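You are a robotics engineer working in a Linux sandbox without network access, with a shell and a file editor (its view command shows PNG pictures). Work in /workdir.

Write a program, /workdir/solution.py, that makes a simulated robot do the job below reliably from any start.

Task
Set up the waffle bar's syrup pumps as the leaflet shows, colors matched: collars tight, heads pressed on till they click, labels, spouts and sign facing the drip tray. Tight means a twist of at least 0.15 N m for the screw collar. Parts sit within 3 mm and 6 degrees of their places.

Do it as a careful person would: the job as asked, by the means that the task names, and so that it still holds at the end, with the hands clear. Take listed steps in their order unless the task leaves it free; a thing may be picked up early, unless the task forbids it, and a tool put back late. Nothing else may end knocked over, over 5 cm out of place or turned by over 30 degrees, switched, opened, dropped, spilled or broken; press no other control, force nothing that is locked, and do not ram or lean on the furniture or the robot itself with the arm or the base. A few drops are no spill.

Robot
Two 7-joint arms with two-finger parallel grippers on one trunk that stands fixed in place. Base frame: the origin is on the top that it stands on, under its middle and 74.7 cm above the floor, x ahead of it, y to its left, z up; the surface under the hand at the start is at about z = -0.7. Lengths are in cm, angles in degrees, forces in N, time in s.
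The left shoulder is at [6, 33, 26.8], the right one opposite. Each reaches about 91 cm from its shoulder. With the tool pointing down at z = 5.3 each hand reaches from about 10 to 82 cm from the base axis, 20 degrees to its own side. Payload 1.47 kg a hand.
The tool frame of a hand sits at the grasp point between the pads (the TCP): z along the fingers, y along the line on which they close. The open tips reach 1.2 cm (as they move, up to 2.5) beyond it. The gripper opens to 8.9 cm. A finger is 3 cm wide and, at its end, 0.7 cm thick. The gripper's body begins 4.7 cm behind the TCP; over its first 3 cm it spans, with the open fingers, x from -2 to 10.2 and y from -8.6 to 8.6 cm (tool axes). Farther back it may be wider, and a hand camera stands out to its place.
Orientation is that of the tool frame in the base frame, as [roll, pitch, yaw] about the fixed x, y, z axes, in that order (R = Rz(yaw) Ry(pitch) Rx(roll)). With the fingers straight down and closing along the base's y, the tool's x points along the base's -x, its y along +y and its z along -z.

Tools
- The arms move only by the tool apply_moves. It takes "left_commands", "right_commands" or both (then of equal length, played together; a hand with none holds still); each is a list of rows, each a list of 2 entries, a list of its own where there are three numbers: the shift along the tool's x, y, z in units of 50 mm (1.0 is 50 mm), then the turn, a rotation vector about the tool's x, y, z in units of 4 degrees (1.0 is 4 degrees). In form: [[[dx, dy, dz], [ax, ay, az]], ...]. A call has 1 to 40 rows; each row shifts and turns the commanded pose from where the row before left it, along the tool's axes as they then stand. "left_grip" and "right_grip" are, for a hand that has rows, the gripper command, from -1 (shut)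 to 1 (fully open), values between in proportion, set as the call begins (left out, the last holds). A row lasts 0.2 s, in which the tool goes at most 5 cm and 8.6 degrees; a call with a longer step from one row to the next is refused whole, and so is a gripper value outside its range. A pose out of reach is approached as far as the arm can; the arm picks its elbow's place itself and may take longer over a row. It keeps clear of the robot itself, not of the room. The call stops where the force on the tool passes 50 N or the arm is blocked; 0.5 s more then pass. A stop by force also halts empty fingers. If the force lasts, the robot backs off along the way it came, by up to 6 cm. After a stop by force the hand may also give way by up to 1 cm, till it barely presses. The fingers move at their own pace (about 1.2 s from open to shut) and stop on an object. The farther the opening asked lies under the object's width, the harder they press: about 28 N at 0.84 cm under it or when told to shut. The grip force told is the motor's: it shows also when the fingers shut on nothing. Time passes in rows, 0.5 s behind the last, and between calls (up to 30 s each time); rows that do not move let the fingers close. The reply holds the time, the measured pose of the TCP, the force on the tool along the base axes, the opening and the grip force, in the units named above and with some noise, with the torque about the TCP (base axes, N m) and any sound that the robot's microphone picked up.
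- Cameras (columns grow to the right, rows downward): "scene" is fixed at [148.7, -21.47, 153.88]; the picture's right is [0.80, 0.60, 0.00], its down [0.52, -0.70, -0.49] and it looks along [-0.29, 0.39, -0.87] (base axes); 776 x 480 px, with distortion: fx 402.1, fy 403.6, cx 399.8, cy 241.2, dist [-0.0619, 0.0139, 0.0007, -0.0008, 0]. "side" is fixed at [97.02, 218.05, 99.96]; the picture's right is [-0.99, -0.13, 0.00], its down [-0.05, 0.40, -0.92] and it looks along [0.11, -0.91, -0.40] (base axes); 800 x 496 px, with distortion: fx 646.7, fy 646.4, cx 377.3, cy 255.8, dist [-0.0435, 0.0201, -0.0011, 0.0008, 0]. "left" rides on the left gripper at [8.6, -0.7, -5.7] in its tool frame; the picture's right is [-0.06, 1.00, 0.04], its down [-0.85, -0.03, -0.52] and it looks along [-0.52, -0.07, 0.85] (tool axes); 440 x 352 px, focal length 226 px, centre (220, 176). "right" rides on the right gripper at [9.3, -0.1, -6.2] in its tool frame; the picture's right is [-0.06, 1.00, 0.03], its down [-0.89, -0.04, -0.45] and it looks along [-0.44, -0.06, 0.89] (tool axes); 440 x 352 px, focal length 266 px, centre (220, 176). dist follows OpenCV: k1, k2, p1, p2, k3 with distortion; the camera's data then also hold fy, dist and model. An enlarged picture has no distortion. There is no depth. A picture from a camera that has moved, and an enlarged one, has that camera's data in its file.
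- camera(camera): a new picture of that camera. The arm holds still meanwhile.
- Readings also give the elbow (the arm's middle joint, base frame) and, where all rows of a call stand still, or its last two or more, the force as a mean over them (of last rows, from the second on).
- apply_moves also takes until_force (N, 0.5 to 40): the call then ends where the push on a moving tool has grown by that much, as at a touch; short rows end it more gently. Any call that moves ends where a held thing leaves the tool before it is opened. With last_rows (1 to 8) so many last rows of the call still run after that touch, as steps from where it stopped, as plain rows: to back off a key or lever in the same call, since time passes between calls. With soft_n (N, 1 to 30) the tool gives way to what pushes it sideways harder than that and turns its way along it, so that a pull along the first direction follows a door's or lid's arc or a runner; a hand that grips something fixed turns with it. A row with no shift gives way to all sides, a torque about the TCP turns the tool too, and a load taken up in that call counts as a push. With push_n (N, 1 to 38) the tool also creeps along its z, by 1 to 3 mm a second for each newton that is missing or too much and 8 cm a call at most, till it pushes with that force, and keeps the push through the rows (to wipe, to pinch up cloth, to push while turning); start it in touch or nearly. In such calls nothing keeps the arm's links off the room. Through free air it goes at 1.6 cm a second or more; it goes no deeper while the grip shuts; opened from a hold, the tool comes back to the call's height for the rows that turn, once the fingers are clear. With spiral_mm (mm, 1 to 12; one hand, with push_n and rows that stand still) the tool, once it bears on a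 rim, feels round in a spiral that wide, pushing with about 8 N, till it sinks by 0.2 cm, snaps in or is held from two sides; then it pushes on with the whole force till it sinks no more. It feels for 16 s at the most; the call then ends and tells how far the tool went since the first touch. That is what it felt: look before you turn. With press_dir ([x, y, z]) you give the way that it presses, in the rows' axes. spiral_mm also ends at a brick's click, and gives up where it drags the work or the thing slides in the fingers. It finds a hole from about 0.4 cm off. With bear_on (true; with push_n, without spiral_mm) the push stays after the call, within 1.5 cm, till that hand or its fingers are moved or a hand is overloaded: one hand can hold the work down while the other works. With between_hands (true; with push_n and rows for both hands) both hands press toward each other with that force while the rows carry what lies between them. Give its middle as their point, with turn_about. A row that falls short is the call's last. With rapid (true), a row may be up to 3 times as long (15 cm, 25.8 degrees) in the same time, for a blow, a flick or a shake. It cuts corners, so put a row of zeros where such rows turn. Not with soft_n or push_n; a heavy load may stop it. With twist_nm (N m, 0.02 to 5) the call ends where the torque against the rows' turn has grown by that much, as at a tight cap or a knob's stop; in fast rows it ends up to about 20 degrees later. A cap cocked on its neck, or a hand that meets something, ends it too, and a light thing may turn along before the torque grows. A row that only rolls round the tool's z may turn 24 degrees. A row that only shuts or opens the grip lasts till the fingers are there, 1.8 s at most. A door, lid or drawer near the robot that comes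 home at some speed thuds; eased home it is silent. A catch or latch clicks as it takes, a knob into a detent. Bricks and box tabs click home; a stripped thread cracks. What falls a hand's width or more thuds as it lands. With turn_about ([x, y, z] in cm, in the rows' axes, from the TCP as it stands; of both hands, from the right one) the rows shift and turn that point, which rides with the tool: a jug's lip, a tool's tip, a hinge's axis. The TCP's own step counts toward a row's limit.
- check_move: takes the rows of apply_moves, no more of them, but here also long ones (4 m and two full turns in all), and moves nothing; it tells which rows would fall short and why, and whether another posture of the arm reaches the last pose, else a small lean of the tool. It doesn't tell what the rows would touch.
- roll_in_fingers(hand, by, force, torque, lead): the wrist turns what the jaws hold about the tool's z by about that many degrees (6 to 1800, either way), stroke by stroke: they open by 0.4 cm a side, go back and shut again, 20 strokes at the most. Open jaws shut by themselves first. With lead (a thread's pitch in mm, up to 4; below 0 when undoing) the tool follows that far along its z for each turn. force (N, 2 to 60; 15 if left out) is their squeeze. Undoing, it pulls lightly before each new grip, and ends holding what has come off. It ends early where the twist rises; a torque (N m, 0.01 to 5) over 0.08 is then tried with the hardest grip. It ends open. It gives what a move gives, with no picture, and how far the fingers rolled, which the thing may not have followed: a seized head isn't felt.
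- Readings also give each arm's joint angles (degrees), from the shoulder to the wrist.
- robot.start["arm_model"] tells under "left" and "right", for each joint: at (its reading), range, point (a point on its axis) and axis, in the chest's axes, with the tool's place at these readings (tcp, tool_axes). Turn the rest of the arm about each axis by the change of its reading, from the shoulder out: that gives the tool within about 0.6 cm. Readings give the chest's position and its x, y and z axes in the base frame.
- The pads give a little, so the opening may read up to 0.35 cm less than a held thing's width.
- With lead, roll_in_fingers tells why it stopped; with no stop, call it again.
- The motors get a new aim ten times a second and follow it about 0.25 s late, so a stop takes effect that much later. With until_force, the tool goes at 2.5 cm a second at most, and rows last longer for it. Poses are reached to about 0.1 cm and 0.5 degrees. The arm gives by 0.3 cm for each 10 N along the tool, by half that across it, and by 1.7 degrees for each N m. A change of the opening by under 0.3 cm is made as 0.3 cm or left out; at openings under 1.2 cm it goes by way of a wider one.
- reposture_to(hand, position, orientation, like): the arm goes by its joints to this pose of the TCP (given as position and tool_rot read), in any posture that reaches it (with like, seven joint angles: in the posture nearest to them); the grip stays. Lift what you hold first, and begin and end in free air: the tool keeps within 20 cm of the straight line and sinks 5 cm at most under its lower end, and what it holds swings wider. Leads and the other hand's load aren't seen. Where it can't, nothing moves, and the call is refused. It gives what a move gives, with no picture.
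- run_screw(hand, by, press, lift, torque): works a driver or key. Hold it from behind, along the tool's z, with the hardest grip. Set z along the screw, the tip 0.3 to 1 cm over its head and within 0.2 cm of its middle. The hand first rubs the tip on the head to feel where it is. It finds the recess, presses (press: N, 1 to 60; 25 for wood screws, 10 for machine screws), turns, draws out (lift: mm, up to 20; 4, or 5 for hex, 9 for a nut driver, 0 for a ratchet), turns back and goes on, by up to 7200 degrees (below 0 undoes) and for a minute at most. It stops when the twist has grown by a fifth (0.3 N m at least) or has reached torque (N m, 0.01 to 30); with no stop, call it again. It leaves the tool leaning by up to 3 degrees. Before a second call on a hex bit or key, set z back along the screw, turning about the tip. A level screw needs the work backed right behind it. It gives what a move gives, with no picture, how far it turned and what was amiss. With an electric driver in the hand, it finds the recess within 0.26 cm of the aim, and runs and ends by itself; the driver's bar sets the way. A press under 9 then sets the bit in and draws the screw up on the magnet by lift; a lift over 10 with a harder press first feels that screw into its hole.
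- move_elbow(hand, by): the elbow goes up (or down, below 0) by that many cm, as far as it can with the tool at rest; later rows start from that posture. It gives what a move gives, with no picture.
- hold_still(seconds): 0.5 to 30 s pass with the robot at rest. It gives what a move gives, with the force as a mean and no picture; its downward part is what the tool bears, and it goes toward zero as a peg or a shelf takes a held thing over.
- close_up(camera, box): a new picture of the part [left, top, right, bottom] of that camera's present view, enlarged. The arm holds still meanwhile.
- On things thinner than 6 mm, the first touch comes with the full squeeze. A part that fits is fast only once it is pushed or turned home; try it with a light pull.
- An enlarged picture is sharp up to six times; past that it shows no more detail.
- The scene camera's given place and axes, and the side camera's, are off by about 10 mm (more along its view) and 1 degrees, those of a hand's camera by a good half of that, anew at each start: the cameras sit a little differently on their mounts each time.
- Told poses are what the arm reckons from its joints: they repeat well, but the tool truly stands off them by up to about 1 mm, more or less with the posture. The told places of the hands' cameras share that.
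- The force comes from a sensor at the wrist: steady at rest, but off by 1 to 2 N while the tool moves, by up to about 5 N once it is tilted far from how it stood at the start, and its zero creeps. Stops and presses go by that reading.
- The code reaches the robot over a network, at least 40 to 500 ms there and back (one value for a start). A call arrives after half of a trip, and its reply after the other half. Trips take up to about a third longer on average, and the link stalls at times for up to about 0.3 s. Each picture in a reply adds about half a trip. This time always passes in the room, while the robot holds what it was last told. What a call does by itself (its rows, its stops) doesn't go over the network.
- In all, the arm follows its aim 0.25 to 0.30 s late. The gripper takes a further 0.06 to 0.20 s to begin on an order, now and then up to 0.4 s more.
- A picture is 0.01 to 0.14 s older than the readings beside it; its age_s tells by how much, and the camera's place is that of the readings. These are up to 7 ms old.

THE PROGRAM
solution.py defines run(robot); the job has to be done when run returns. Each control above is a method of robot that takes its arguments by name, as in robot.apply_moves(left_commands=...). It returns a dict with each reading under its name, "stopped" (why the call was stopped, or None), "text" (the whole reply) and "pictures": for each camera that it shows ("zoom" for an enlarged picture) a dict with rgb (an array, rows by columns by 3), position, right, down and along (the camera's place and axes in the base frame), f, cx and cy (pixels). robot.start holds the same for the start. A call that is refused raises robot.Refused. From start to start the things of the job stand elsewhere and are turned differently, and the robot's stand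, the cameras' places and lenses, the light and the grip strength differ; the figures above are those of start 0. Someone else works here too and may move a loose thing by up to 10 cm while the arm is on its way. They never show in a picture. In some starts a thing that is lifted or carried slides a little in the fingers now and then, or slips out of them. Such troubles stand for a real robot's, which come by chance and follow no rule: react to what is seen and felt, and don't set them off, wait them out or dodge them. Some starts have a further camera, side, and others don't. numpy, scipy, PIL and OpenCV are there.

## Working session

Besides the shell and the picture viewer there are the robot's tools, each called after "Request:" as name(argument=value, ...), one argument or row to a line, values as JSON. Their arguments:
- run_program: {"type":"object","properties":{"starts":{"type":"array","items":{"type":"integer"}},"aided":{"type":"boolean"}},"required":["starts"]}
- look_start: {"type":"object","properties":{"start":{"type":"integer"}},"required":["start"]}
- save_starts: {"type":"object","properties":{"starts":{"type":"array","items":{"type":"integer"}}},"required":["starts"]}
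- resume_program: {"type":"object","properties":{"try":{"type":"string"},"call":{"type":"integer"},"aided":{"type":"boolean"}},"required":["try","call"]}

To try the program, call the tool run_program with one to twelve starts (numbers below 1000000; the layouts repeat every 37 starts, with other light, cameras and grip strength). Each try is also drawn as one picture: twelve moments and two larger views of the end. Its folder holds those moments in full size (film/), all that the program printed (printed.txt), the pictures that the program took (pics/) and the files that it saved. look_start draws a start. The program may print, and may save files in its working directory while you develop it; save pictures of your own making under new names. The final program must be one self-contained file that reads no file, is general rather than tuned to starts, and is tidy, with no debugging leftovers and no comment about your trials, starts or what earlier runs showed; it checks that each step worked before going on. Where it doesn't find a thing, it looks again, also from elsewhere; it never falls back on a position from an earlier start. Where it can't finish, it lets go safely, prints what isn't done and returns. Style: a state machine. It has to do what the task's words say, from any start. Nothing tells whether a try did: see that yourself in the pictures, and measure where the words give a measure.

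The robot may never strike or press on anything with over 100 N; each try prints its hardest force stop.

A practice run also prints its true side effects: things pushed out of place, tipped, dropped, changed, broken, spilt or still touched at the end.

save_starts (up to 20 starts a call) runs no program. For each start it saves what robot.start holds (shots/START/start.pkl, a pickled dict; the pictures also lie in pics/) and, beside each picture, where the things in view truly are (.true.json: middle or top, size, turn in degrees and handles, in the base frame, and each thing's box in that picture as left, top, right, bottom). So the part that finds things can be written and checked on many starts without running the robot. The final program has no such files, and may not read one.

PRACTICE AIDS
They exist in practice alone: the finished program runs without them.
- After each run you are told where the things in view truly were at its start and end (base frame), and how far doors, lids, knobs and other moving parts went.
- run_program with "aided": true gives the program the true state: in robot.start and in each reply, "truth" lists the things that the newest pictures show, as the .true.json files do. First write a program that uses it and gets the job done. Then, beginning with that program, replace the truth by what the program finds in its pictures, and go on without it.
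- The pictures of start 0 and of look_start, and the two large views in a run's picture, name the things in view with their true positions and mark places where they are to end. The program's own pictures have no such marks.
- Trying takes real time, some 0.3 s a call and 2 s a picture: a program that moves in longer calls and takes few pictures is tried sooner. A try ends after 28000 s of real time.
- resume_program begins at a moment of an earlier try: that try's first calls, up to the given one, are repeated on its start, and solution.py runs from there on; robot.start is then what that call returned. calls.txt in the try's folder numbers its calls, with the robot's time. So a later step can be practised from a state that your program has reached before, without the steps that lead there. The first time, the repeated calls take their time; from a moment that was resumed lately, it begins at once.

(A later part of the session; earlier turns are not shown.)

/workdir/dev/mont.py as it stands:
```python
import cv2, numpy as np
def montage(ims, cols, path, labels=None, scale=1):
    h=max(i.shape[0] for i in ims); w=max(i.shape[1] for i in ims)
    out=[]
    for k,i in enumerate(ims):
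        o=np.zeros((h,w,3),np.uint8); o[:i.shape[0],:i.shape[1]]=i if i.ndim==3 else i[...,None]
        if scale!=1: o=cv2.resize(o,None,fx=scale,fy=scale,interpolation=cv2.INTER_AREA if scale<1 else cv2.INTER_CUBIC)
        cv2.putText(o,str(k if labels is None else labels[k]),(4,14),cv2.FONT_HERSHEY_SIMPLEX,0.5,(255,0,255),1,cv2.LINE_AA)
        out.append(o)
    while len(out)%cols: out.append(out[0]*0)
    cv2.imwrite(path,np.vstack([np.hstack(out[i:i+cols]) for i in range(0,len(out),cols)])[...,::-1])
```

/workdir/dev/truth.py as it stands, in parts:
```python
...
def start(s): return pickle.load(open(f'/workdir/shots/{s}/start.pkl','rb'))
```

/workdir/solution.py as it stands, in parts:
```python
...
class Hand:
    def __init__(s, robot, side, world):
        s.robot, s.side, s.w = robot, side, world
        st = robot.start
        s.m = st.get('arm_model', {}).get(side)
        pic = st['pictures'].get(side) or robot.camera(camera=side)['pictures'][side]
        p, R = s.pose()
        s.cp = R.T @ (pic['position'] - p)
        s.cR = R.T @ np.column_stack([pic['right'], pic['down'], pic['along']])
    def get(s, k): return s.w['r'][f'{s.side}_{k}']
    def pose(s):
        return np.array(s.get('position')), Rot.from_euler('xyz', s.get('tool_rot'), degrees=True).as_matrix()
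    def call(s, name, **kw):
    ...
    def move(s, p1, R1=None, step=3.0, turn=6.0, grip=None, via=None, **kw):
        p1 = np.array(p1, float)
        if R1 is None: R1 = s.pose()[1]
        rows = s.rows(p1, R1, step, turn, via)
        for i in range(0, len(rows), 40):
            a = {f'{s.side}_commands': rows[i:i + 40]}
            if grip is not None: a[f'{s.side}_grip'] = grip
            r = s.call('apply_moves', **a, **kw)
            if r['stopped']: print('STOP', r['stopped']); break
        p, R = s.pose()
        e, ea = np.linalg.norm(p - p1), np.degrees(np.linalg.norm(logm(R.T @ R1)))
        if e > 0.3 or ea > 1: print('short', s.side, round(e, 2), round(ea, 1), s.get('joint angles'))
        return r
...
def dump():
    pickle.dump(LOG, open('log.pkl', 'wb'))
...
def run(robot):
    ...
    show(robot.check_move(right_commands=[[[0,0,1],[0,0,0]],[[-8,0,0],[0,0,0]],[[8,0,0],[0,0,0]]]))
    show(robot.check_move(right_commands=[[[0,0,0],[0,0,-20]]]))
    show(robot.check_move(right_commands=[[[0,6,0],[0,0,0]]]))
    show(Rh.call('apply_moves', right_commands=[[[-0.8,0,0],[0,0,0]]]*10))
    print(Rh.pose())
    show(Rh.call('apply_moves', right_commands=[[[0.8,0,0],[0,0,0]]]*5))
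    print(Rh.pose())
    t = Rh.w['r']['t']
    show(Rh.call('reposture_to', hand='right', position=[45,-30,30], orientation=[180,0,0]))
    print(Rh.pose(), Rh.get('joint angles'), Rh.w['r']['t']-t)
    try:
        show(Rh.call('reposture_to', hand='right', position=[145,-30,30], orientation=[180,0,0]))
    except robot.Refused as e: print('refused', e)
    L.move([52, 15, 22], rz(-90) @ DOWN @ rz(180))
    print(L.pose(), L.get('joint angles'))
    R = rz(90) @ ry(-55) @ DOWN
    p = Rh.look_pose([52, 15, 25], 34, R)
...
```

View /workdir/tmp/m0.png

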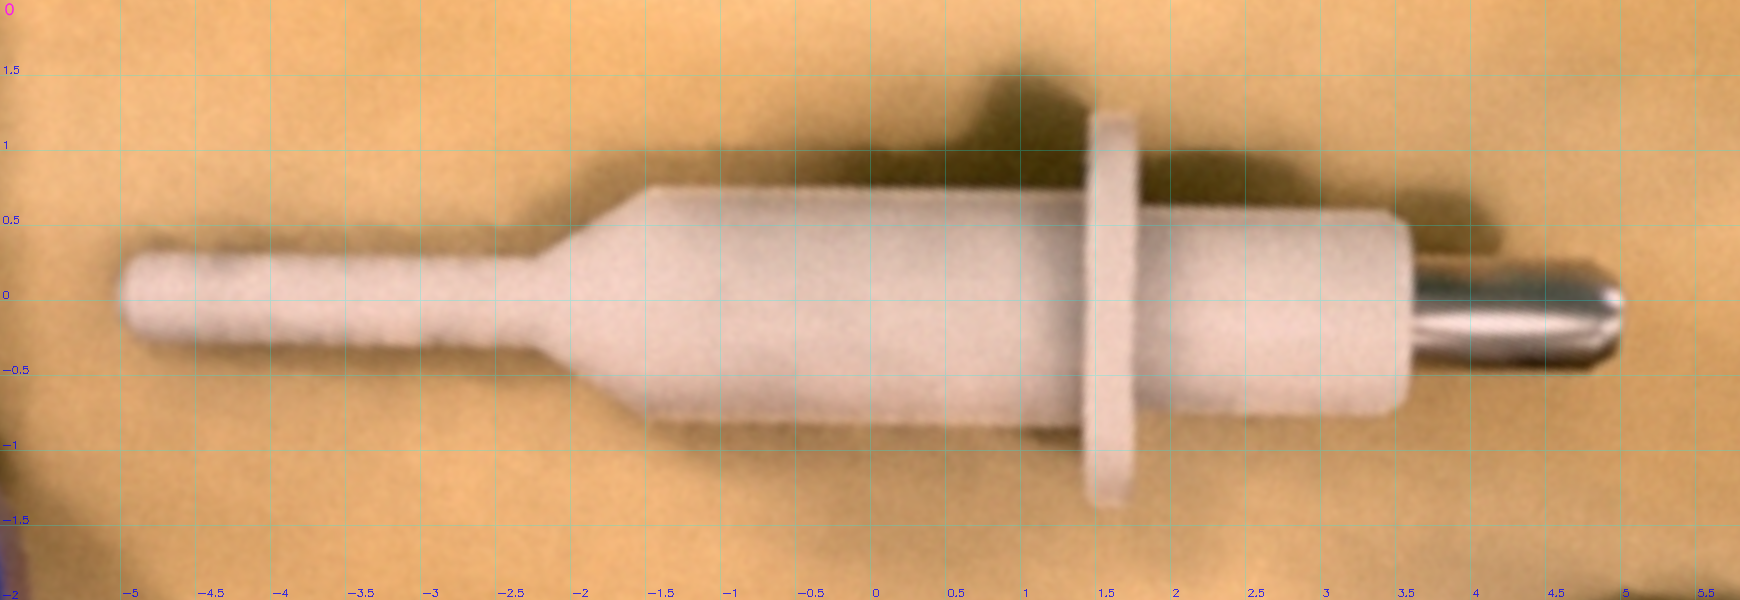

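View /workdir/tmp/m1.png

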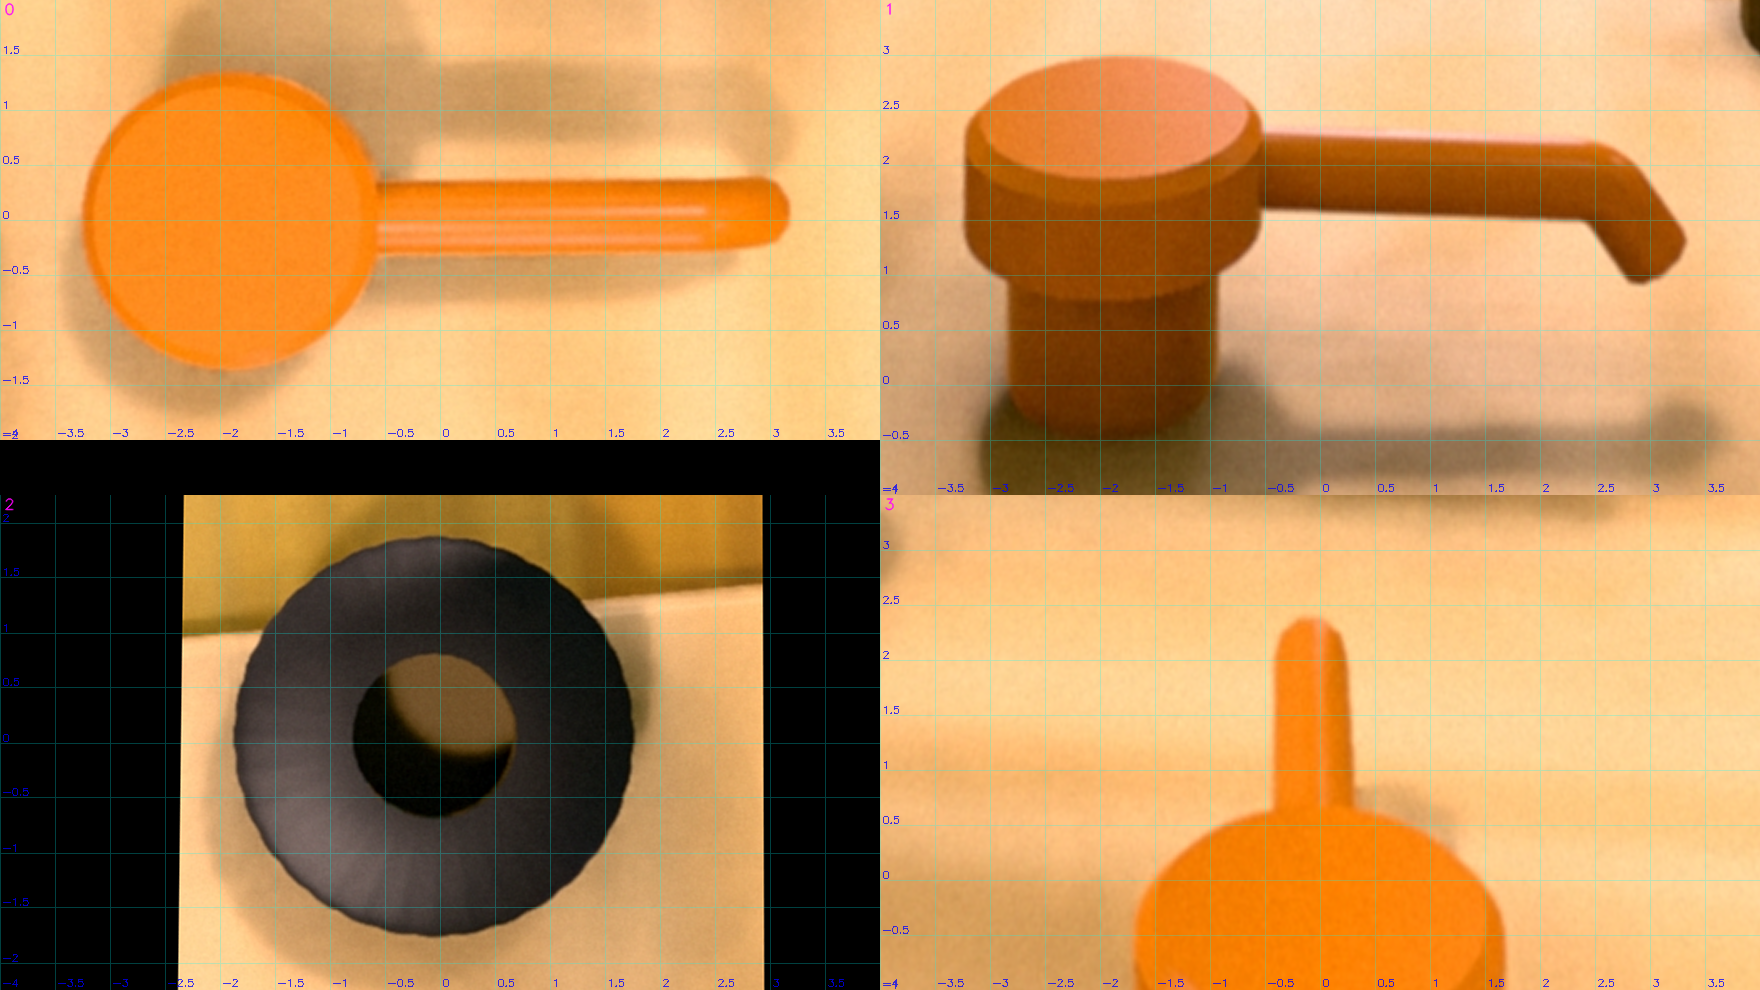

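View /workdir/tmp/m2.png

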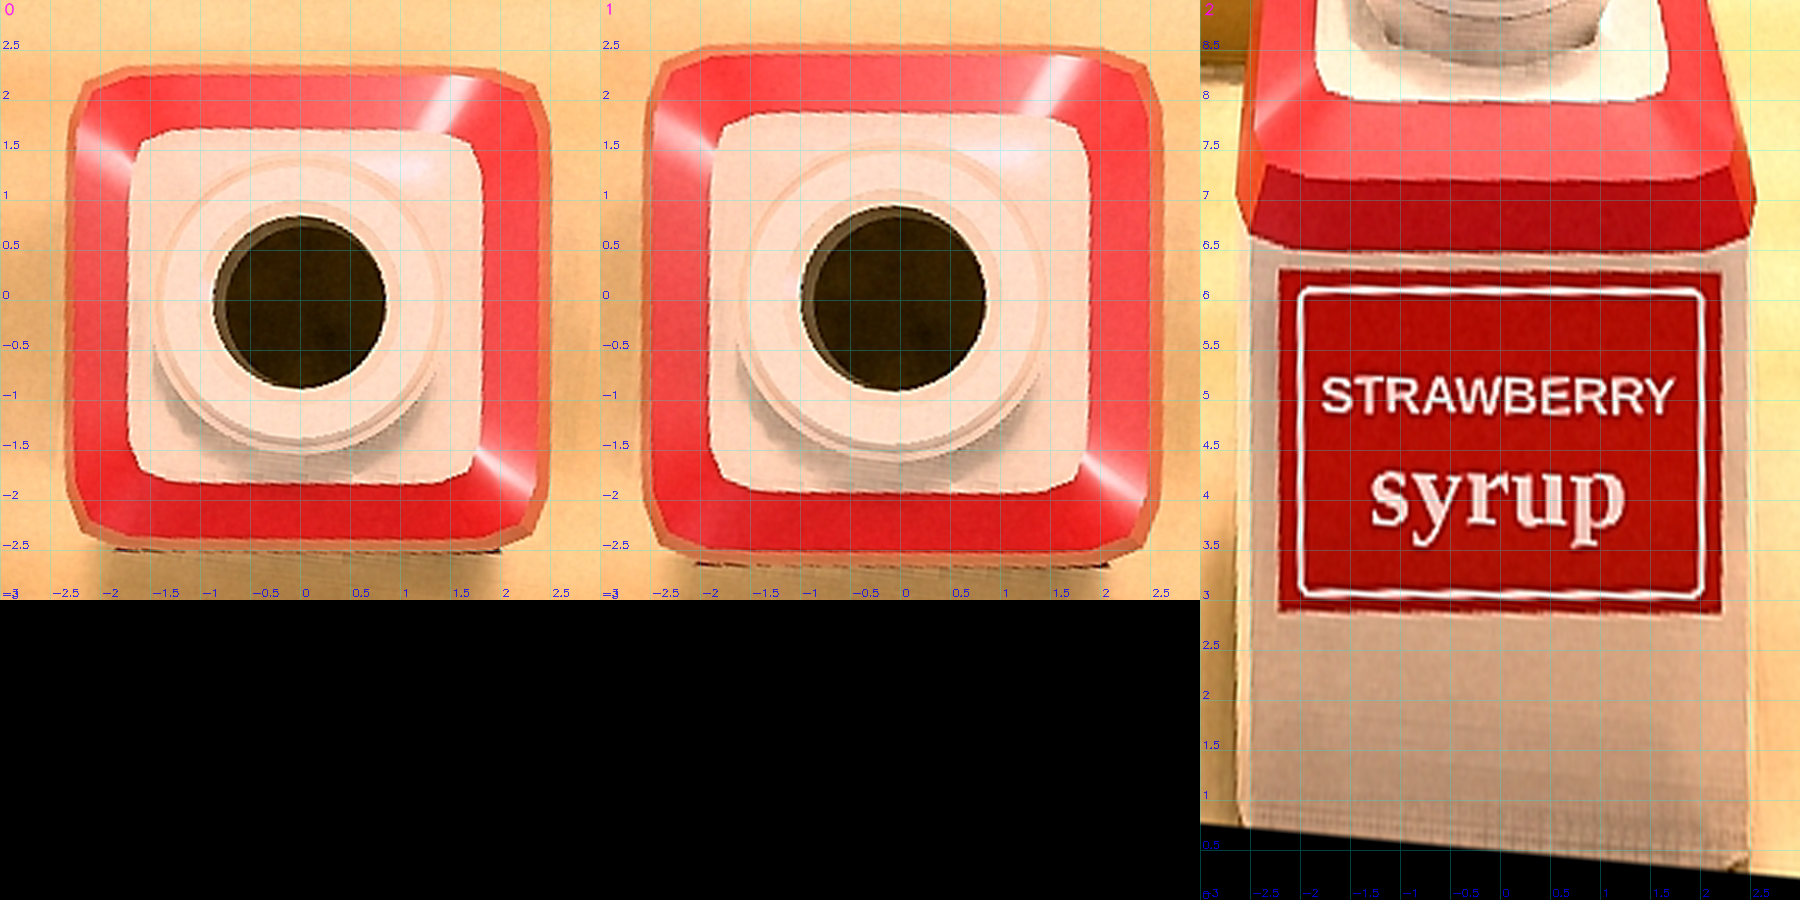

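```bash
cd /workdir
python3 - <<'E'
import sys,pickle; sys.path.insert(0,'/workdir/dev')
from mont import *
r=lambda f: cv2.imread('runs/003_start0/pics/'+f)[...,::-1]
montage([r('000_left.png'),r('009_zoom.png'),r('008_zoom.png'),r('000_right.png'),r('006_zoom.png')],3,'tmp/m0.png')
E
```

```text
(no output)
```

View /workdir/tmp/m0.png

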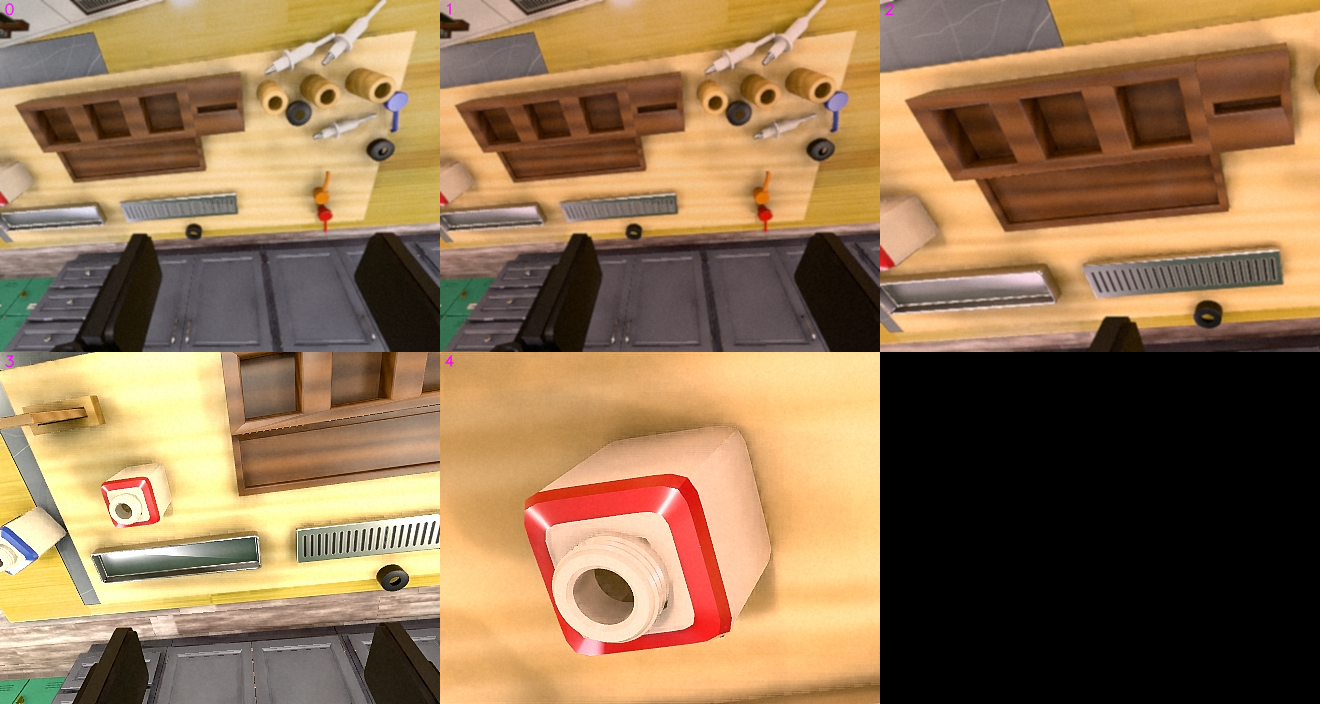

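```bash
mkdir -p /workdir/src && cd /workdir && cat > src/p1_base.py <<'E'
"""Set up the waffle bar's syrup pumps.

Lengths are in cm, angles in degrees, forces in N; a pose is a 4 x 4 matrix in the base frame.
"""
import itertools

import cv2
import numpy as np
from scipy.spatial import ConvexHull
from scipy.spatial.transform import Rotation

X, Y, Z = np.eye(3)


class Trouble(Exception):
    """A step did not work out."""


# ------------------------------------------------------------------ poses

def unit(v):
    return v / np.maximum(np.linalg.norm(v, axis=-1, keepdims=True), 1e-9)


def shift(x=0.0, y=0.0, z=0.0):
    T = np.eye(4)
    T[:3, 3] = x, y, z
    return T


def turn(vector):
    """The pose turned by a rotation vector in degrees."""
    T = np.eye(4)
    T[:3, :3] = cv2.Rodrigues(np.radians(np.asarray(vector, float)))[0]
    return T


def frame(origin, x, z):
    """The pose with this origin and z axis whose x axis lies nearest to x."""
    T = shift(*origin)
    z = unit(np.asarray(z, float))
    y = unit(np.cross(z, x))
    T[:3, :3] = np.column_stack([np.cross(y, z), y, z])
    return T


def placed(T, origin):
    """T's orientation at another origin."""
    T = T.copy()
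    T[:3, 3] = origin
    return T


def inverse(T):
    return placed(placed(T, 0).T, -T[:3, 3] @ T[:3, :3])


def carry(T, points):
    return points @ T[:3, :3].T + T[:3, 3]


def turn_between(A, B):
    """The rotation vector from A to B in A's axes."""
    return Rotation.from_matrix(A[:3, :3].T @ B[:3, :3]).as_rotvec(degrees=True)


def gap(A, B):
    """Distance and angle between two poses."""
    return np.linalg.norm(A[:3, 3] - B[:3, 3]), np.linalg.norm(turn_between(A, B))


def angle(a, b):
    return np.degrees(np.arccos(np.clip(np.sum(unit(a) * unit(b), axis=-1), -1, 1)))


def blend(A, B, share):
    return placed(A @ turn(turn_between(A, B) * share), A[:3, 3] + (B[:3, 3] - A[:3, 3]) * share)


DOWN = frame((0, 0, 0), -X, -Z)
E
cat > src/p3_arm.py <<'E'


# ------------------------------------------------------------------ arms

class Chain:
    """An arm's kinematics, for many postures at once."""

    def __init__(self, model, chest, chest_axes):
        axes = np.array(chest_axes)
        self.zero = np.array(model["at"])
        self.limits = np.array(model["range"])
        self.points = np.array(chest) + np.array(model["point"]) @ axes
        self.axes = unit(np.array(model["axis"]) @ axes)
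        tool = np.array(model["tool_axes"]) @ axes
        self.tool = frame(np.array(chest) + np.array(model["tcp"]) @ axes, tool[0], tool[2])

    def forward(self, joints):
        """Tool poses, and a point on each joint's axis with its direction."""
        R, p = np.tile(np.eye(3), (len(joints), 1, 1)), np.zeros((len(joints), 3))
        points, axes = [], []
        for k in range(7):
            points.append(R @ self.points[k] + p)
            axes.append(R @ self.axes[k])
            R = R @ Rotation.from_rotvec(np.outer(joints[:, k] - self.zero[k], self.axes[k]), degrees=True).as_matrix()
            p = points[-1] - R @ self.points[k]
        T = np.tile(np.eye(4), (len(joints), 1, 1))
        T[:, :3, :3], T[:, :3, 3] = R, p
        return T @ self.tool, np.stack(points, 1), np.stack(axes, 1)

    def solve(self, goals):
        """Elbow-up postures for these tool poses, which of them get there, and their joints' places."""
        goals = np.array(goals)
        out = goals[:, :3, 3] - 24.7 * goals[:, :3, 2] - self.points[0]
        rest = np.tile([0.0, 5, 0, 100, 0, 80, 0], (len(goals), 1))
        rest[:, 0] = np.degrees(np.arctan2(out[:, 1], out[:, 0])) * self.axes[0, 2]
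        joints = rest.copy()
        T, _, axes = self.forward(joints)
        seen = np.einsum("nji,nj->ni", T[:, :3, :3], goals[:, :3, 0])
        joints[:, 6] = np.degrees(np.arctan2(seen[:, 1], seen[:, 0])) * np.sum(axes[:, 6] * T[:, :3, 2], 1)
        for step in range(30):
            T, points, axes = self.forward(joints)
            twist = Rotation.from_matrix(goals[:, :3, :3] @ T[:, :3, :3].transpose(0, 2, 1)).as_rotvec()
            miss = np.hstack([goals[:, :3, 3] - T[:, :3, 3], 25 * twist])
            J = np.concatenate([np.cross(axes, T[:, None, :3, 3] - points), 25 * axes], 2)
            pull = np.radians(rest - joints) * np.array([0.2, 0, 0.2, 0, 0.1, 0, 0]) * (step < 20)
            wanted = miss - np.einsum("nkd,nk->nd", J, pull)
            move = pull + (J @ np.linalg.solve(J.transpose(0, 2, 1) @ J + 4 * np.eye(6), wanted[..., None]))[..., 0]
            joints += np.degrees(move / np.maximum(1, np.abs(move).max(1, keepdims=True) / 0.35))
            joints[:, :6] = np.clip(joints[:, :6], self.limits[:6, 0] + 6, self.limits[:6, 1] - 6)
            joints[:, 3] = np.maximum(joints[:, 3], 36)
        joints[:, 6] = (joints[:, 6] + 180) % 360 - 180
        return joints, np.linalg.norm(miss, axis=1) < 0.15, points
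E
cat > dev/tmp_survey.py <<'E'

import pickle
LOG = []
class Arm:
    def __init__(self, robot, side, shared):
        self.robot, self.side, self.shared = robot, side, shared
        st = robot.start
        self.chain = Chain(st['arm_model'][side], st['chest position'], st['chest axes'])
        p = st['pictures'][side]
        self.mount = inverse(self.pose) @ frame(p['position'], p['right'], p['along'])
    def reading(self, k): return self.shared['r'][f'{self.side}_{k}']
    @property
    def pose(self):
        T = shift(*self.reading('position')); T[:3,:3] = Rotation.from_euler('xyz', self.reading('tool_rot'), degrees=True).as_matrix(); return T
    def rows(self, poses):
        out = []
        for A, B in zip(poses, poses[1:]):
            out.append([list((inverse(A) @ B)[:3, 3] / 5), list(turn_between(A, B) / 4)])
        return out
    def go(self, B):
        A = self.pose
        d = Rotation.from_matrix(B[:3,:3] @ A[:3,:3].T).as_quat()
        yaw = (np.degrees(2 * np.arctan2(d[2], d[3])) + 180) % 360 - 180
        for spin in (yaw, yaw - 360 * np.sign(yaw)):
            rest = placed(turn(-spin * Z) @ B, B[:3, 3])
            n = int(max(gap(A, rest)[0] / 4, (abs(spin) + gap(A, rest)[1]) / 8, 1)) + 1
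            def path(n): return [placed(turn(spin * s * Z) @ blend(A, rest, s), blend(A, rest, s)[:3, 3]) for s in np.linspace(0, 1, n + 1)]
            c = self.robot.check_move(**{f'{self.side}_commands': self.rows(path(min(n, 20)))})
            if 'every row is in reach' in c:
                rows = self.rows(path(n)) + [[[0,0,0],[0,0,0]]] * 2
                for i in range(0, len(rows), 40):
                    self.shared['r'] = self.robot.apply_moves(**{f'{self.side}_commands': rows[i:i + 40]})
                break
            print('  no', round(spin), c['text'][:150])
        else:
            q, ok, _ = self.chain.solve([B])
            print('  reposture', ok)
            try:
                self.shared['r'] = self.robot.reposture_to(hand=self.side, position=list(B[:3, 3]), orientation=list(Rotation.from_matrix(B[:3, :3]).as_euler('xyz', degrees=True)), like=list(np.clip(q[0], -170, 170)))
            except self.robot.Refused as e: print('refused', e)
        if gap(self.pose, B)[0] > 0.3: print('  short', gap(self.pose, B))
    def view(self, eye, yaw, lean=0, side=0):
        # camera at eye, looking down, leaning toward its fingers by lean
        C = shift(*eye) @ turn(yaw * Z) @ turn(side * X) @ turn(-lean * Y) @ frame((0,0,0), Y, -Z)
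        B = C @ inverse(self.mount)
        q, ok, _ = self.chain.solve([B])
        self.go(B)
        if VERB: print(self.side, eye, yaw, ok, q.round(0), self.reading('joint angles'))
    def shot(self, tag, box=(0, 0, 440, 352)):
        r = self.robot.close_up(camera=self.side, box=list(box))
        LOG.append(dict(tag=tag, side=self.side, pic=r['pictures']['zoom'], read={k: v for k, v in self.shared['r'].items() if k not in ('pictures', 'text', 'truth')}, truth=r.get('truth')))
    def grip(self, w):
        self.shared['r'] = self.robot.apply_moves(**{f'{self.side}_commands': [[[0,0,0],[0,0,0]]], f'{self.side}_grip': float(np.clip(w / 4.45 - 1, -1, 1))})
VERB = False
def run(robot):
    sh = {'r': robot.start}
    L, R = Arm(robot, 'left', sh), Arm(robot, 'right', sh)
    for a in (L, R): a.go(placed(a.pose, [40, a.pose[1, 3], 32]))
    L.go(placed(DOWN, [38, 50, 32]))
    for a, s in ((R, -1), (L, 1)):
        for eye, yaw, lean, side in [((38, s*36, 42), 0, 10, 0), ((38, s*10, 42), 0, 10, 0), ((40, s*-2, 30), 0, 20, 0)]:
            a.view(eye, yaw, lean, side); a.shot('s')
        a.view((42, s*20, 36), 0, 35); a.view((40, s*10, 28), -s*0, 30)
        a.view((48, s*22, 32), -s*90, 30); a.shot('s')
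        for w in (8.9, 5):
            a.grip(w); a.shot('f')
        a.grip(8.9)
        for eye, yaw, lean, side in [((68, s*8, 34), 180, 25, 0), ((60, s*12, 42), 180, 5, 0), ((60, s*40, 42), 180, 5, 0)]:
            a.view(eye, yaw, lean, side); a.shot('s')
        for eye in [(40, s*26, 34), (60, s*26, 34), (60, s*46, 34), (40, s*46, 34)] if s > 0 else [(38, s*28, 36), (56, s*36, 36)]:
            a.view(eye, 180); a.shot('z', (110, 88, 330, 264))
        a.go(placed(a.pose, [38, s*52, 32]))
    pickle.dump(dict(log=LOG, start={k: v for k, v in robot.start.items()}), open('log.pkl', 'wb'))
    import os
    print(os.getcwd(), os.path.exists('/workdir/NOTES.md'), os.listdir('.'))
E
cat src/p1_base.py src/p3_arm.py dev/tmp_survey.py | sed 's/VERB = False/VERB = True/' > solution.py
```

```text
(no output)
```

Request:
run_program(
  starts=[2],
  aided=true,
)

```text
start 2: the program ran to its end; ended at 93 s after 92 calls; force stops 0; side effects: none; picture: runs/009_start2/film.png
truly, at the start (base frame, cm): maple syrup crock middle [35.9, -11.2, 4.9], turned 106.0 degrees; blueberry syrup crock middle [29.1, -27.7, 4.1], turned 21.0 degrees; strawberry syrup crock middle [46.6, -33.5, 4.1], turned -90.0 degrees; pump barrel middle [68.4, 38.6, 0.9], turned -89.0 degrees; pump barrel middle [40.8, 44.7, 1.5], turned 165.0 degrees; pump barrel middle [43.8, 56.9, 0.7], turned 54.0 degrees; long drip tray middle [60.7, -14.9, 1.3], turned 92.0 degrees; drip grate middle [59.7, 14.1, 1.1], turned 92.0 degrees; waffle bar sign middle [40.4, -24.0, 5.8], turned 92.0 degrees; screw collar middle [65.3, 30.7, 1.2], turned -117.0 degrees; screw collar middle [43.5, 37.5, 1.2], turned -149.0 degrees; screw collar middle [35.4, 36.3, 1.2], turned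 132.0 degrees; orange pump head middle [57.8, 42.3, 1.6], turned -113.0 degrees; blue pump head middle [34.2, 52.2, 1.6], turned -147.0 degrees; red pump head middle [57.8, 33.7, 1.6], turned 67.0 degrees; syrup caddy middle [43.6, 11.3, 2.3], turned 92.0 degrees
truly, at the end (base frame, cm): maple syrup crock middle [35.9, -11.2, 4.9], turned 106.0 degrees; blueberry syrup crock middle [29.1, -27.7, 4.1], turned 21.0 degrees; strawberry syrup crock middle [46.6, -33.5, 4.1], turned -90.0 degrees; pump barrel middle [68.4, 38.6, 0.9], turned -89.0 degrees; pump barrel middle [40.8, 44.7, 1.5], turned 165.0 degrees; pump barrel middle [43.8, 56.9, 0.7], turned 54.0 degrees; long drip tray middle [60.7, -14.9, 1.3], turned 92.0 degrees; drip grate middle [59.7, 14.1, 1.1], turned 92.0 degrees; waffle bar sign middle [40.4, -24.0, 5.8], turned 92.0 degrees; screw collar middle [65.3, 30.7, 1.2], turned -117.0 degrees; screw collar middle [43.5, 37.5, 1.2], turned -149.0 degrees; screw collar middle [35.4, 36.3, 1.2], turned 132.0 degrees; orange pump head middle [57.8, 42.3, 1.6], turned -113.0 degrees; blue pump head middle [34.2, 52.2, 1.6], turned -147.0 degrees; red pump head middle [57.8, 33.7, 1.6], turned 67.0 degrees
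180 [ True] [[25. 16. -0. 93. -2. 62. 19.]] [74.9, 28.1, -63.6, 92.5, 27.0, 66.0, 1.5]
right (60, -12, 42) 180 [ True] [[ 25.  -9.  -0. 121. -15.  41.  28.]] [133.1, 24.0, -116.1, 120.9, 20.8, 42.6, 2.2]
right (60, -40, 42) 180 [ True] [[-11. -16.  -0. 128.  12.  40. -25.]] [134.0, 18.3, -149.1, 126.8, 26.7, 43.7, -36.0]
right (38, -28, 36) 180 [ True] [[ 10. -74.   1. 173.  -4.  47.   5.]] [150.8, 84.9, -148.8, 169.4, 48.2, 63.9, -33.5]
right (56, -36, 36) 180 [ True] [[ -4. -22.  -1. 147.  13.  22. -23.]] [126.1, 30.4, -134.8, 143.2, 53.2, 34.1, -51.6]
left (38, 36, 42) 0 [ True] [[  -5.   -2.   -0.  100.    0.   99. -180.]] [-81.3, -6.8, 72.2, 99.5, 5.3, 99.8, 175.2]
left (38, 10, 42) 0 [ True] [[  25.    8.    0.   89.    9.   98. -149.]] [-95.3, -53.8, 74.3, 83.6, 53.1, 123.9, 175.2]
  no 0 left hand would fall short: row 4, 5 (row 4: joint 7 at its end (1 is at the shoulder); short by 3.2 cm and 2.0 degrees; another posture of the arm re
left (40, -2, 30) 0 [ True] [[  36.   19.    1.   92.    6.   74. -140.]] [-104.0, -26.4, 130.9, 90.6, 25.3, 78.4, -152.3]
left (42, 20, 36) 0 [ True] [[  16.   -7.    0.  113.   -0.   66. -159.]] [-102.5, 12.5, 123.8, 112.1, -12.7, 67.5, -150.0]
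left (40, 10, 28) 0 [ True] [[  28.    2.    0.  116.    0.   59. -148.]] [-93.5, -4.0, 119.8, 116.1, 4.5, 58.5, -150.9]
  no -90 left hand would fall short: row 11, 12 (row 11: joint 7 at its end (1 is at the shoulder); short by 0.2 cm and 4.0 degrees; another posture of the arm
left (48, 22, 32) -90 [ True] [[ 24.  -1.   0. 112.   3.  69. 118.]] [-66.7, -15.4, 84.1, 111.1, 19.5, 72.6, 105.5]
left (68, 8, 34) 180 [ True] [[27. 21. -0. 82. -3. 76. 32.]] [-115.5, -29.5, 128.1, 81.2, 20.8, 78.8, 17.9]
left (60, 12, 42) 180 [ True] [[ 29.  -6.  -0. 114. -15.  54.  40.]] [-87.6, 12.8, 121.4, 113.3, -29.0, 57.9, 50.3]
left (60, 40, 42) 180 [ True] [[ -9. -16.  -0. 125.   2.  49.  -4.]] [-109.5, 42.9, 120.2, 121.2, -47.5, 65.3, 30.7]
left (40, 26, 34) 180 [ True] [[ 19. -61.   2. 167. -12.  49.  32.]] [-126.0, 66.6, 154.3, 164.1, -47.0, 65.2, 59.5]
left (60, 26, 34) 180 [ True] [[ 10. -12.   0. 138. -13.  29.  25.]] [-105.8, 24.5, 119.8, 134.2, -46.7, 39.8, 48.7]
left (60, 46, 34) 180 [ True] [[-16. -10.  -0. 136.  12.  28. -20.]] [-116.9, 39.3, 107.5, 132.1, -52.3, 41.9, 25.4]
left (40, 46, 34) 180 [ True] [[-29. -54.  -2. 165.  14.  46. -33.]] [-157.5, 76.6, 135.1, 161.5, -50.1, 63.3, 16.7]
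/workdir/runs/009_start2 True ['.link', 'solution.py', 'printed.txt', 'pics', 'log.pkl']
```

```bash
cd /workdir; head -12 runs/009_start2/printed.txt | cut -c1-200; cat src/p1_base.py src/p3_arm.py dev/tmp_survey.py > solution.py; python3 - <<'E'
import sys,pickle; sys.path.insert(0,'/workdir/dev')
from mont import *
L=pickle.load(open('runs/009_start2/log.pkl','rb'))['log']
montage([l['pic']['rgb'] for l in L],6,'tmp/m0.png',scale=0.72)
E
```

```text
right (38, -36, 42) 0 [ True] [[ -1.   1.   0.  98.  -3. 105. 173.]] [96.6, -15.0, -88.0, 97.4, -12.8, 107.5, -175.4]
right (38, -10, 42) 0 [ True] [[  27.   13.    0.   83.    9.  107. -158.]] [152.5, -30.6, -104.3, 82.5, -13.0, 107.3, -137.2]
right (40, 2, 30) 0 [ True] [[  38.   26.    1.   83.    7.   84. -149.]] [174.9, -42.4, -115.1, 81.0, -27.2, 89.6, -126.8]
right (42, -20, 36) 0 [ True] [[  19.   -2.   -0.  107.   -2.   75. -166.]] [107.7, -19.5, -78.3, 106.6, -22.0, 78.4, -151.1]
right (40, -10, 28) 0 [ True] [[  30.    7.   -0.  110.    0.   68. -156.]] [143.3, -24.2, -104.2, 108.0, -23.4, 72.5, -138.3]
  no 90 right hand would fall short: row 10, 11, 12 (row 10: joint 7 at its end (1 is at the shoulder); short by 0.4 cm and 5.0 degrees; another posture of th
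right (48, -22, 32) 90 [ True] [[ 27.  -4.  -0. 118.  -5.  67. 114.]] [113.5, 41.7, -104.8, 115.3, 36.3, 77.8, 81.0]
right (68, -8, 34) 180 [ True] [[25. 16. -0. 93. -2. 62. 19.]] [74.9, 28.1, -63.6, 92.5, 27.0, 66.0, 1.5]
right (60, -12, 42) 180 [ True] [[ 25.  -9.  -0. 121. -15.  41.  28.]] [133.1, 24.0, -116.1, 120.9, 20.8, 42.6, 2.2]
right (60, -40, 42) 180 [ True] [[-11. -16.  -0. 128.  12.  40. -25.]] [134.0, 18.3, -149.1, 126.8, 26.7, 43.7, -36.0]
right (38, -28, 36) 180 [ True] [[ 10. -74.   1. 173.  -4.  47.   5.]] [150.8, 84.9, -148.8, 169.4, 48.2, 63.9, -33.5]
right (56, -36, 36) 180 [ True] [[ -4. -22.  -1. 147.  13.  22. -23.]] [126.1, 30.4, -134.8, 143.2, 53.2, 34.1, -51.6]
```

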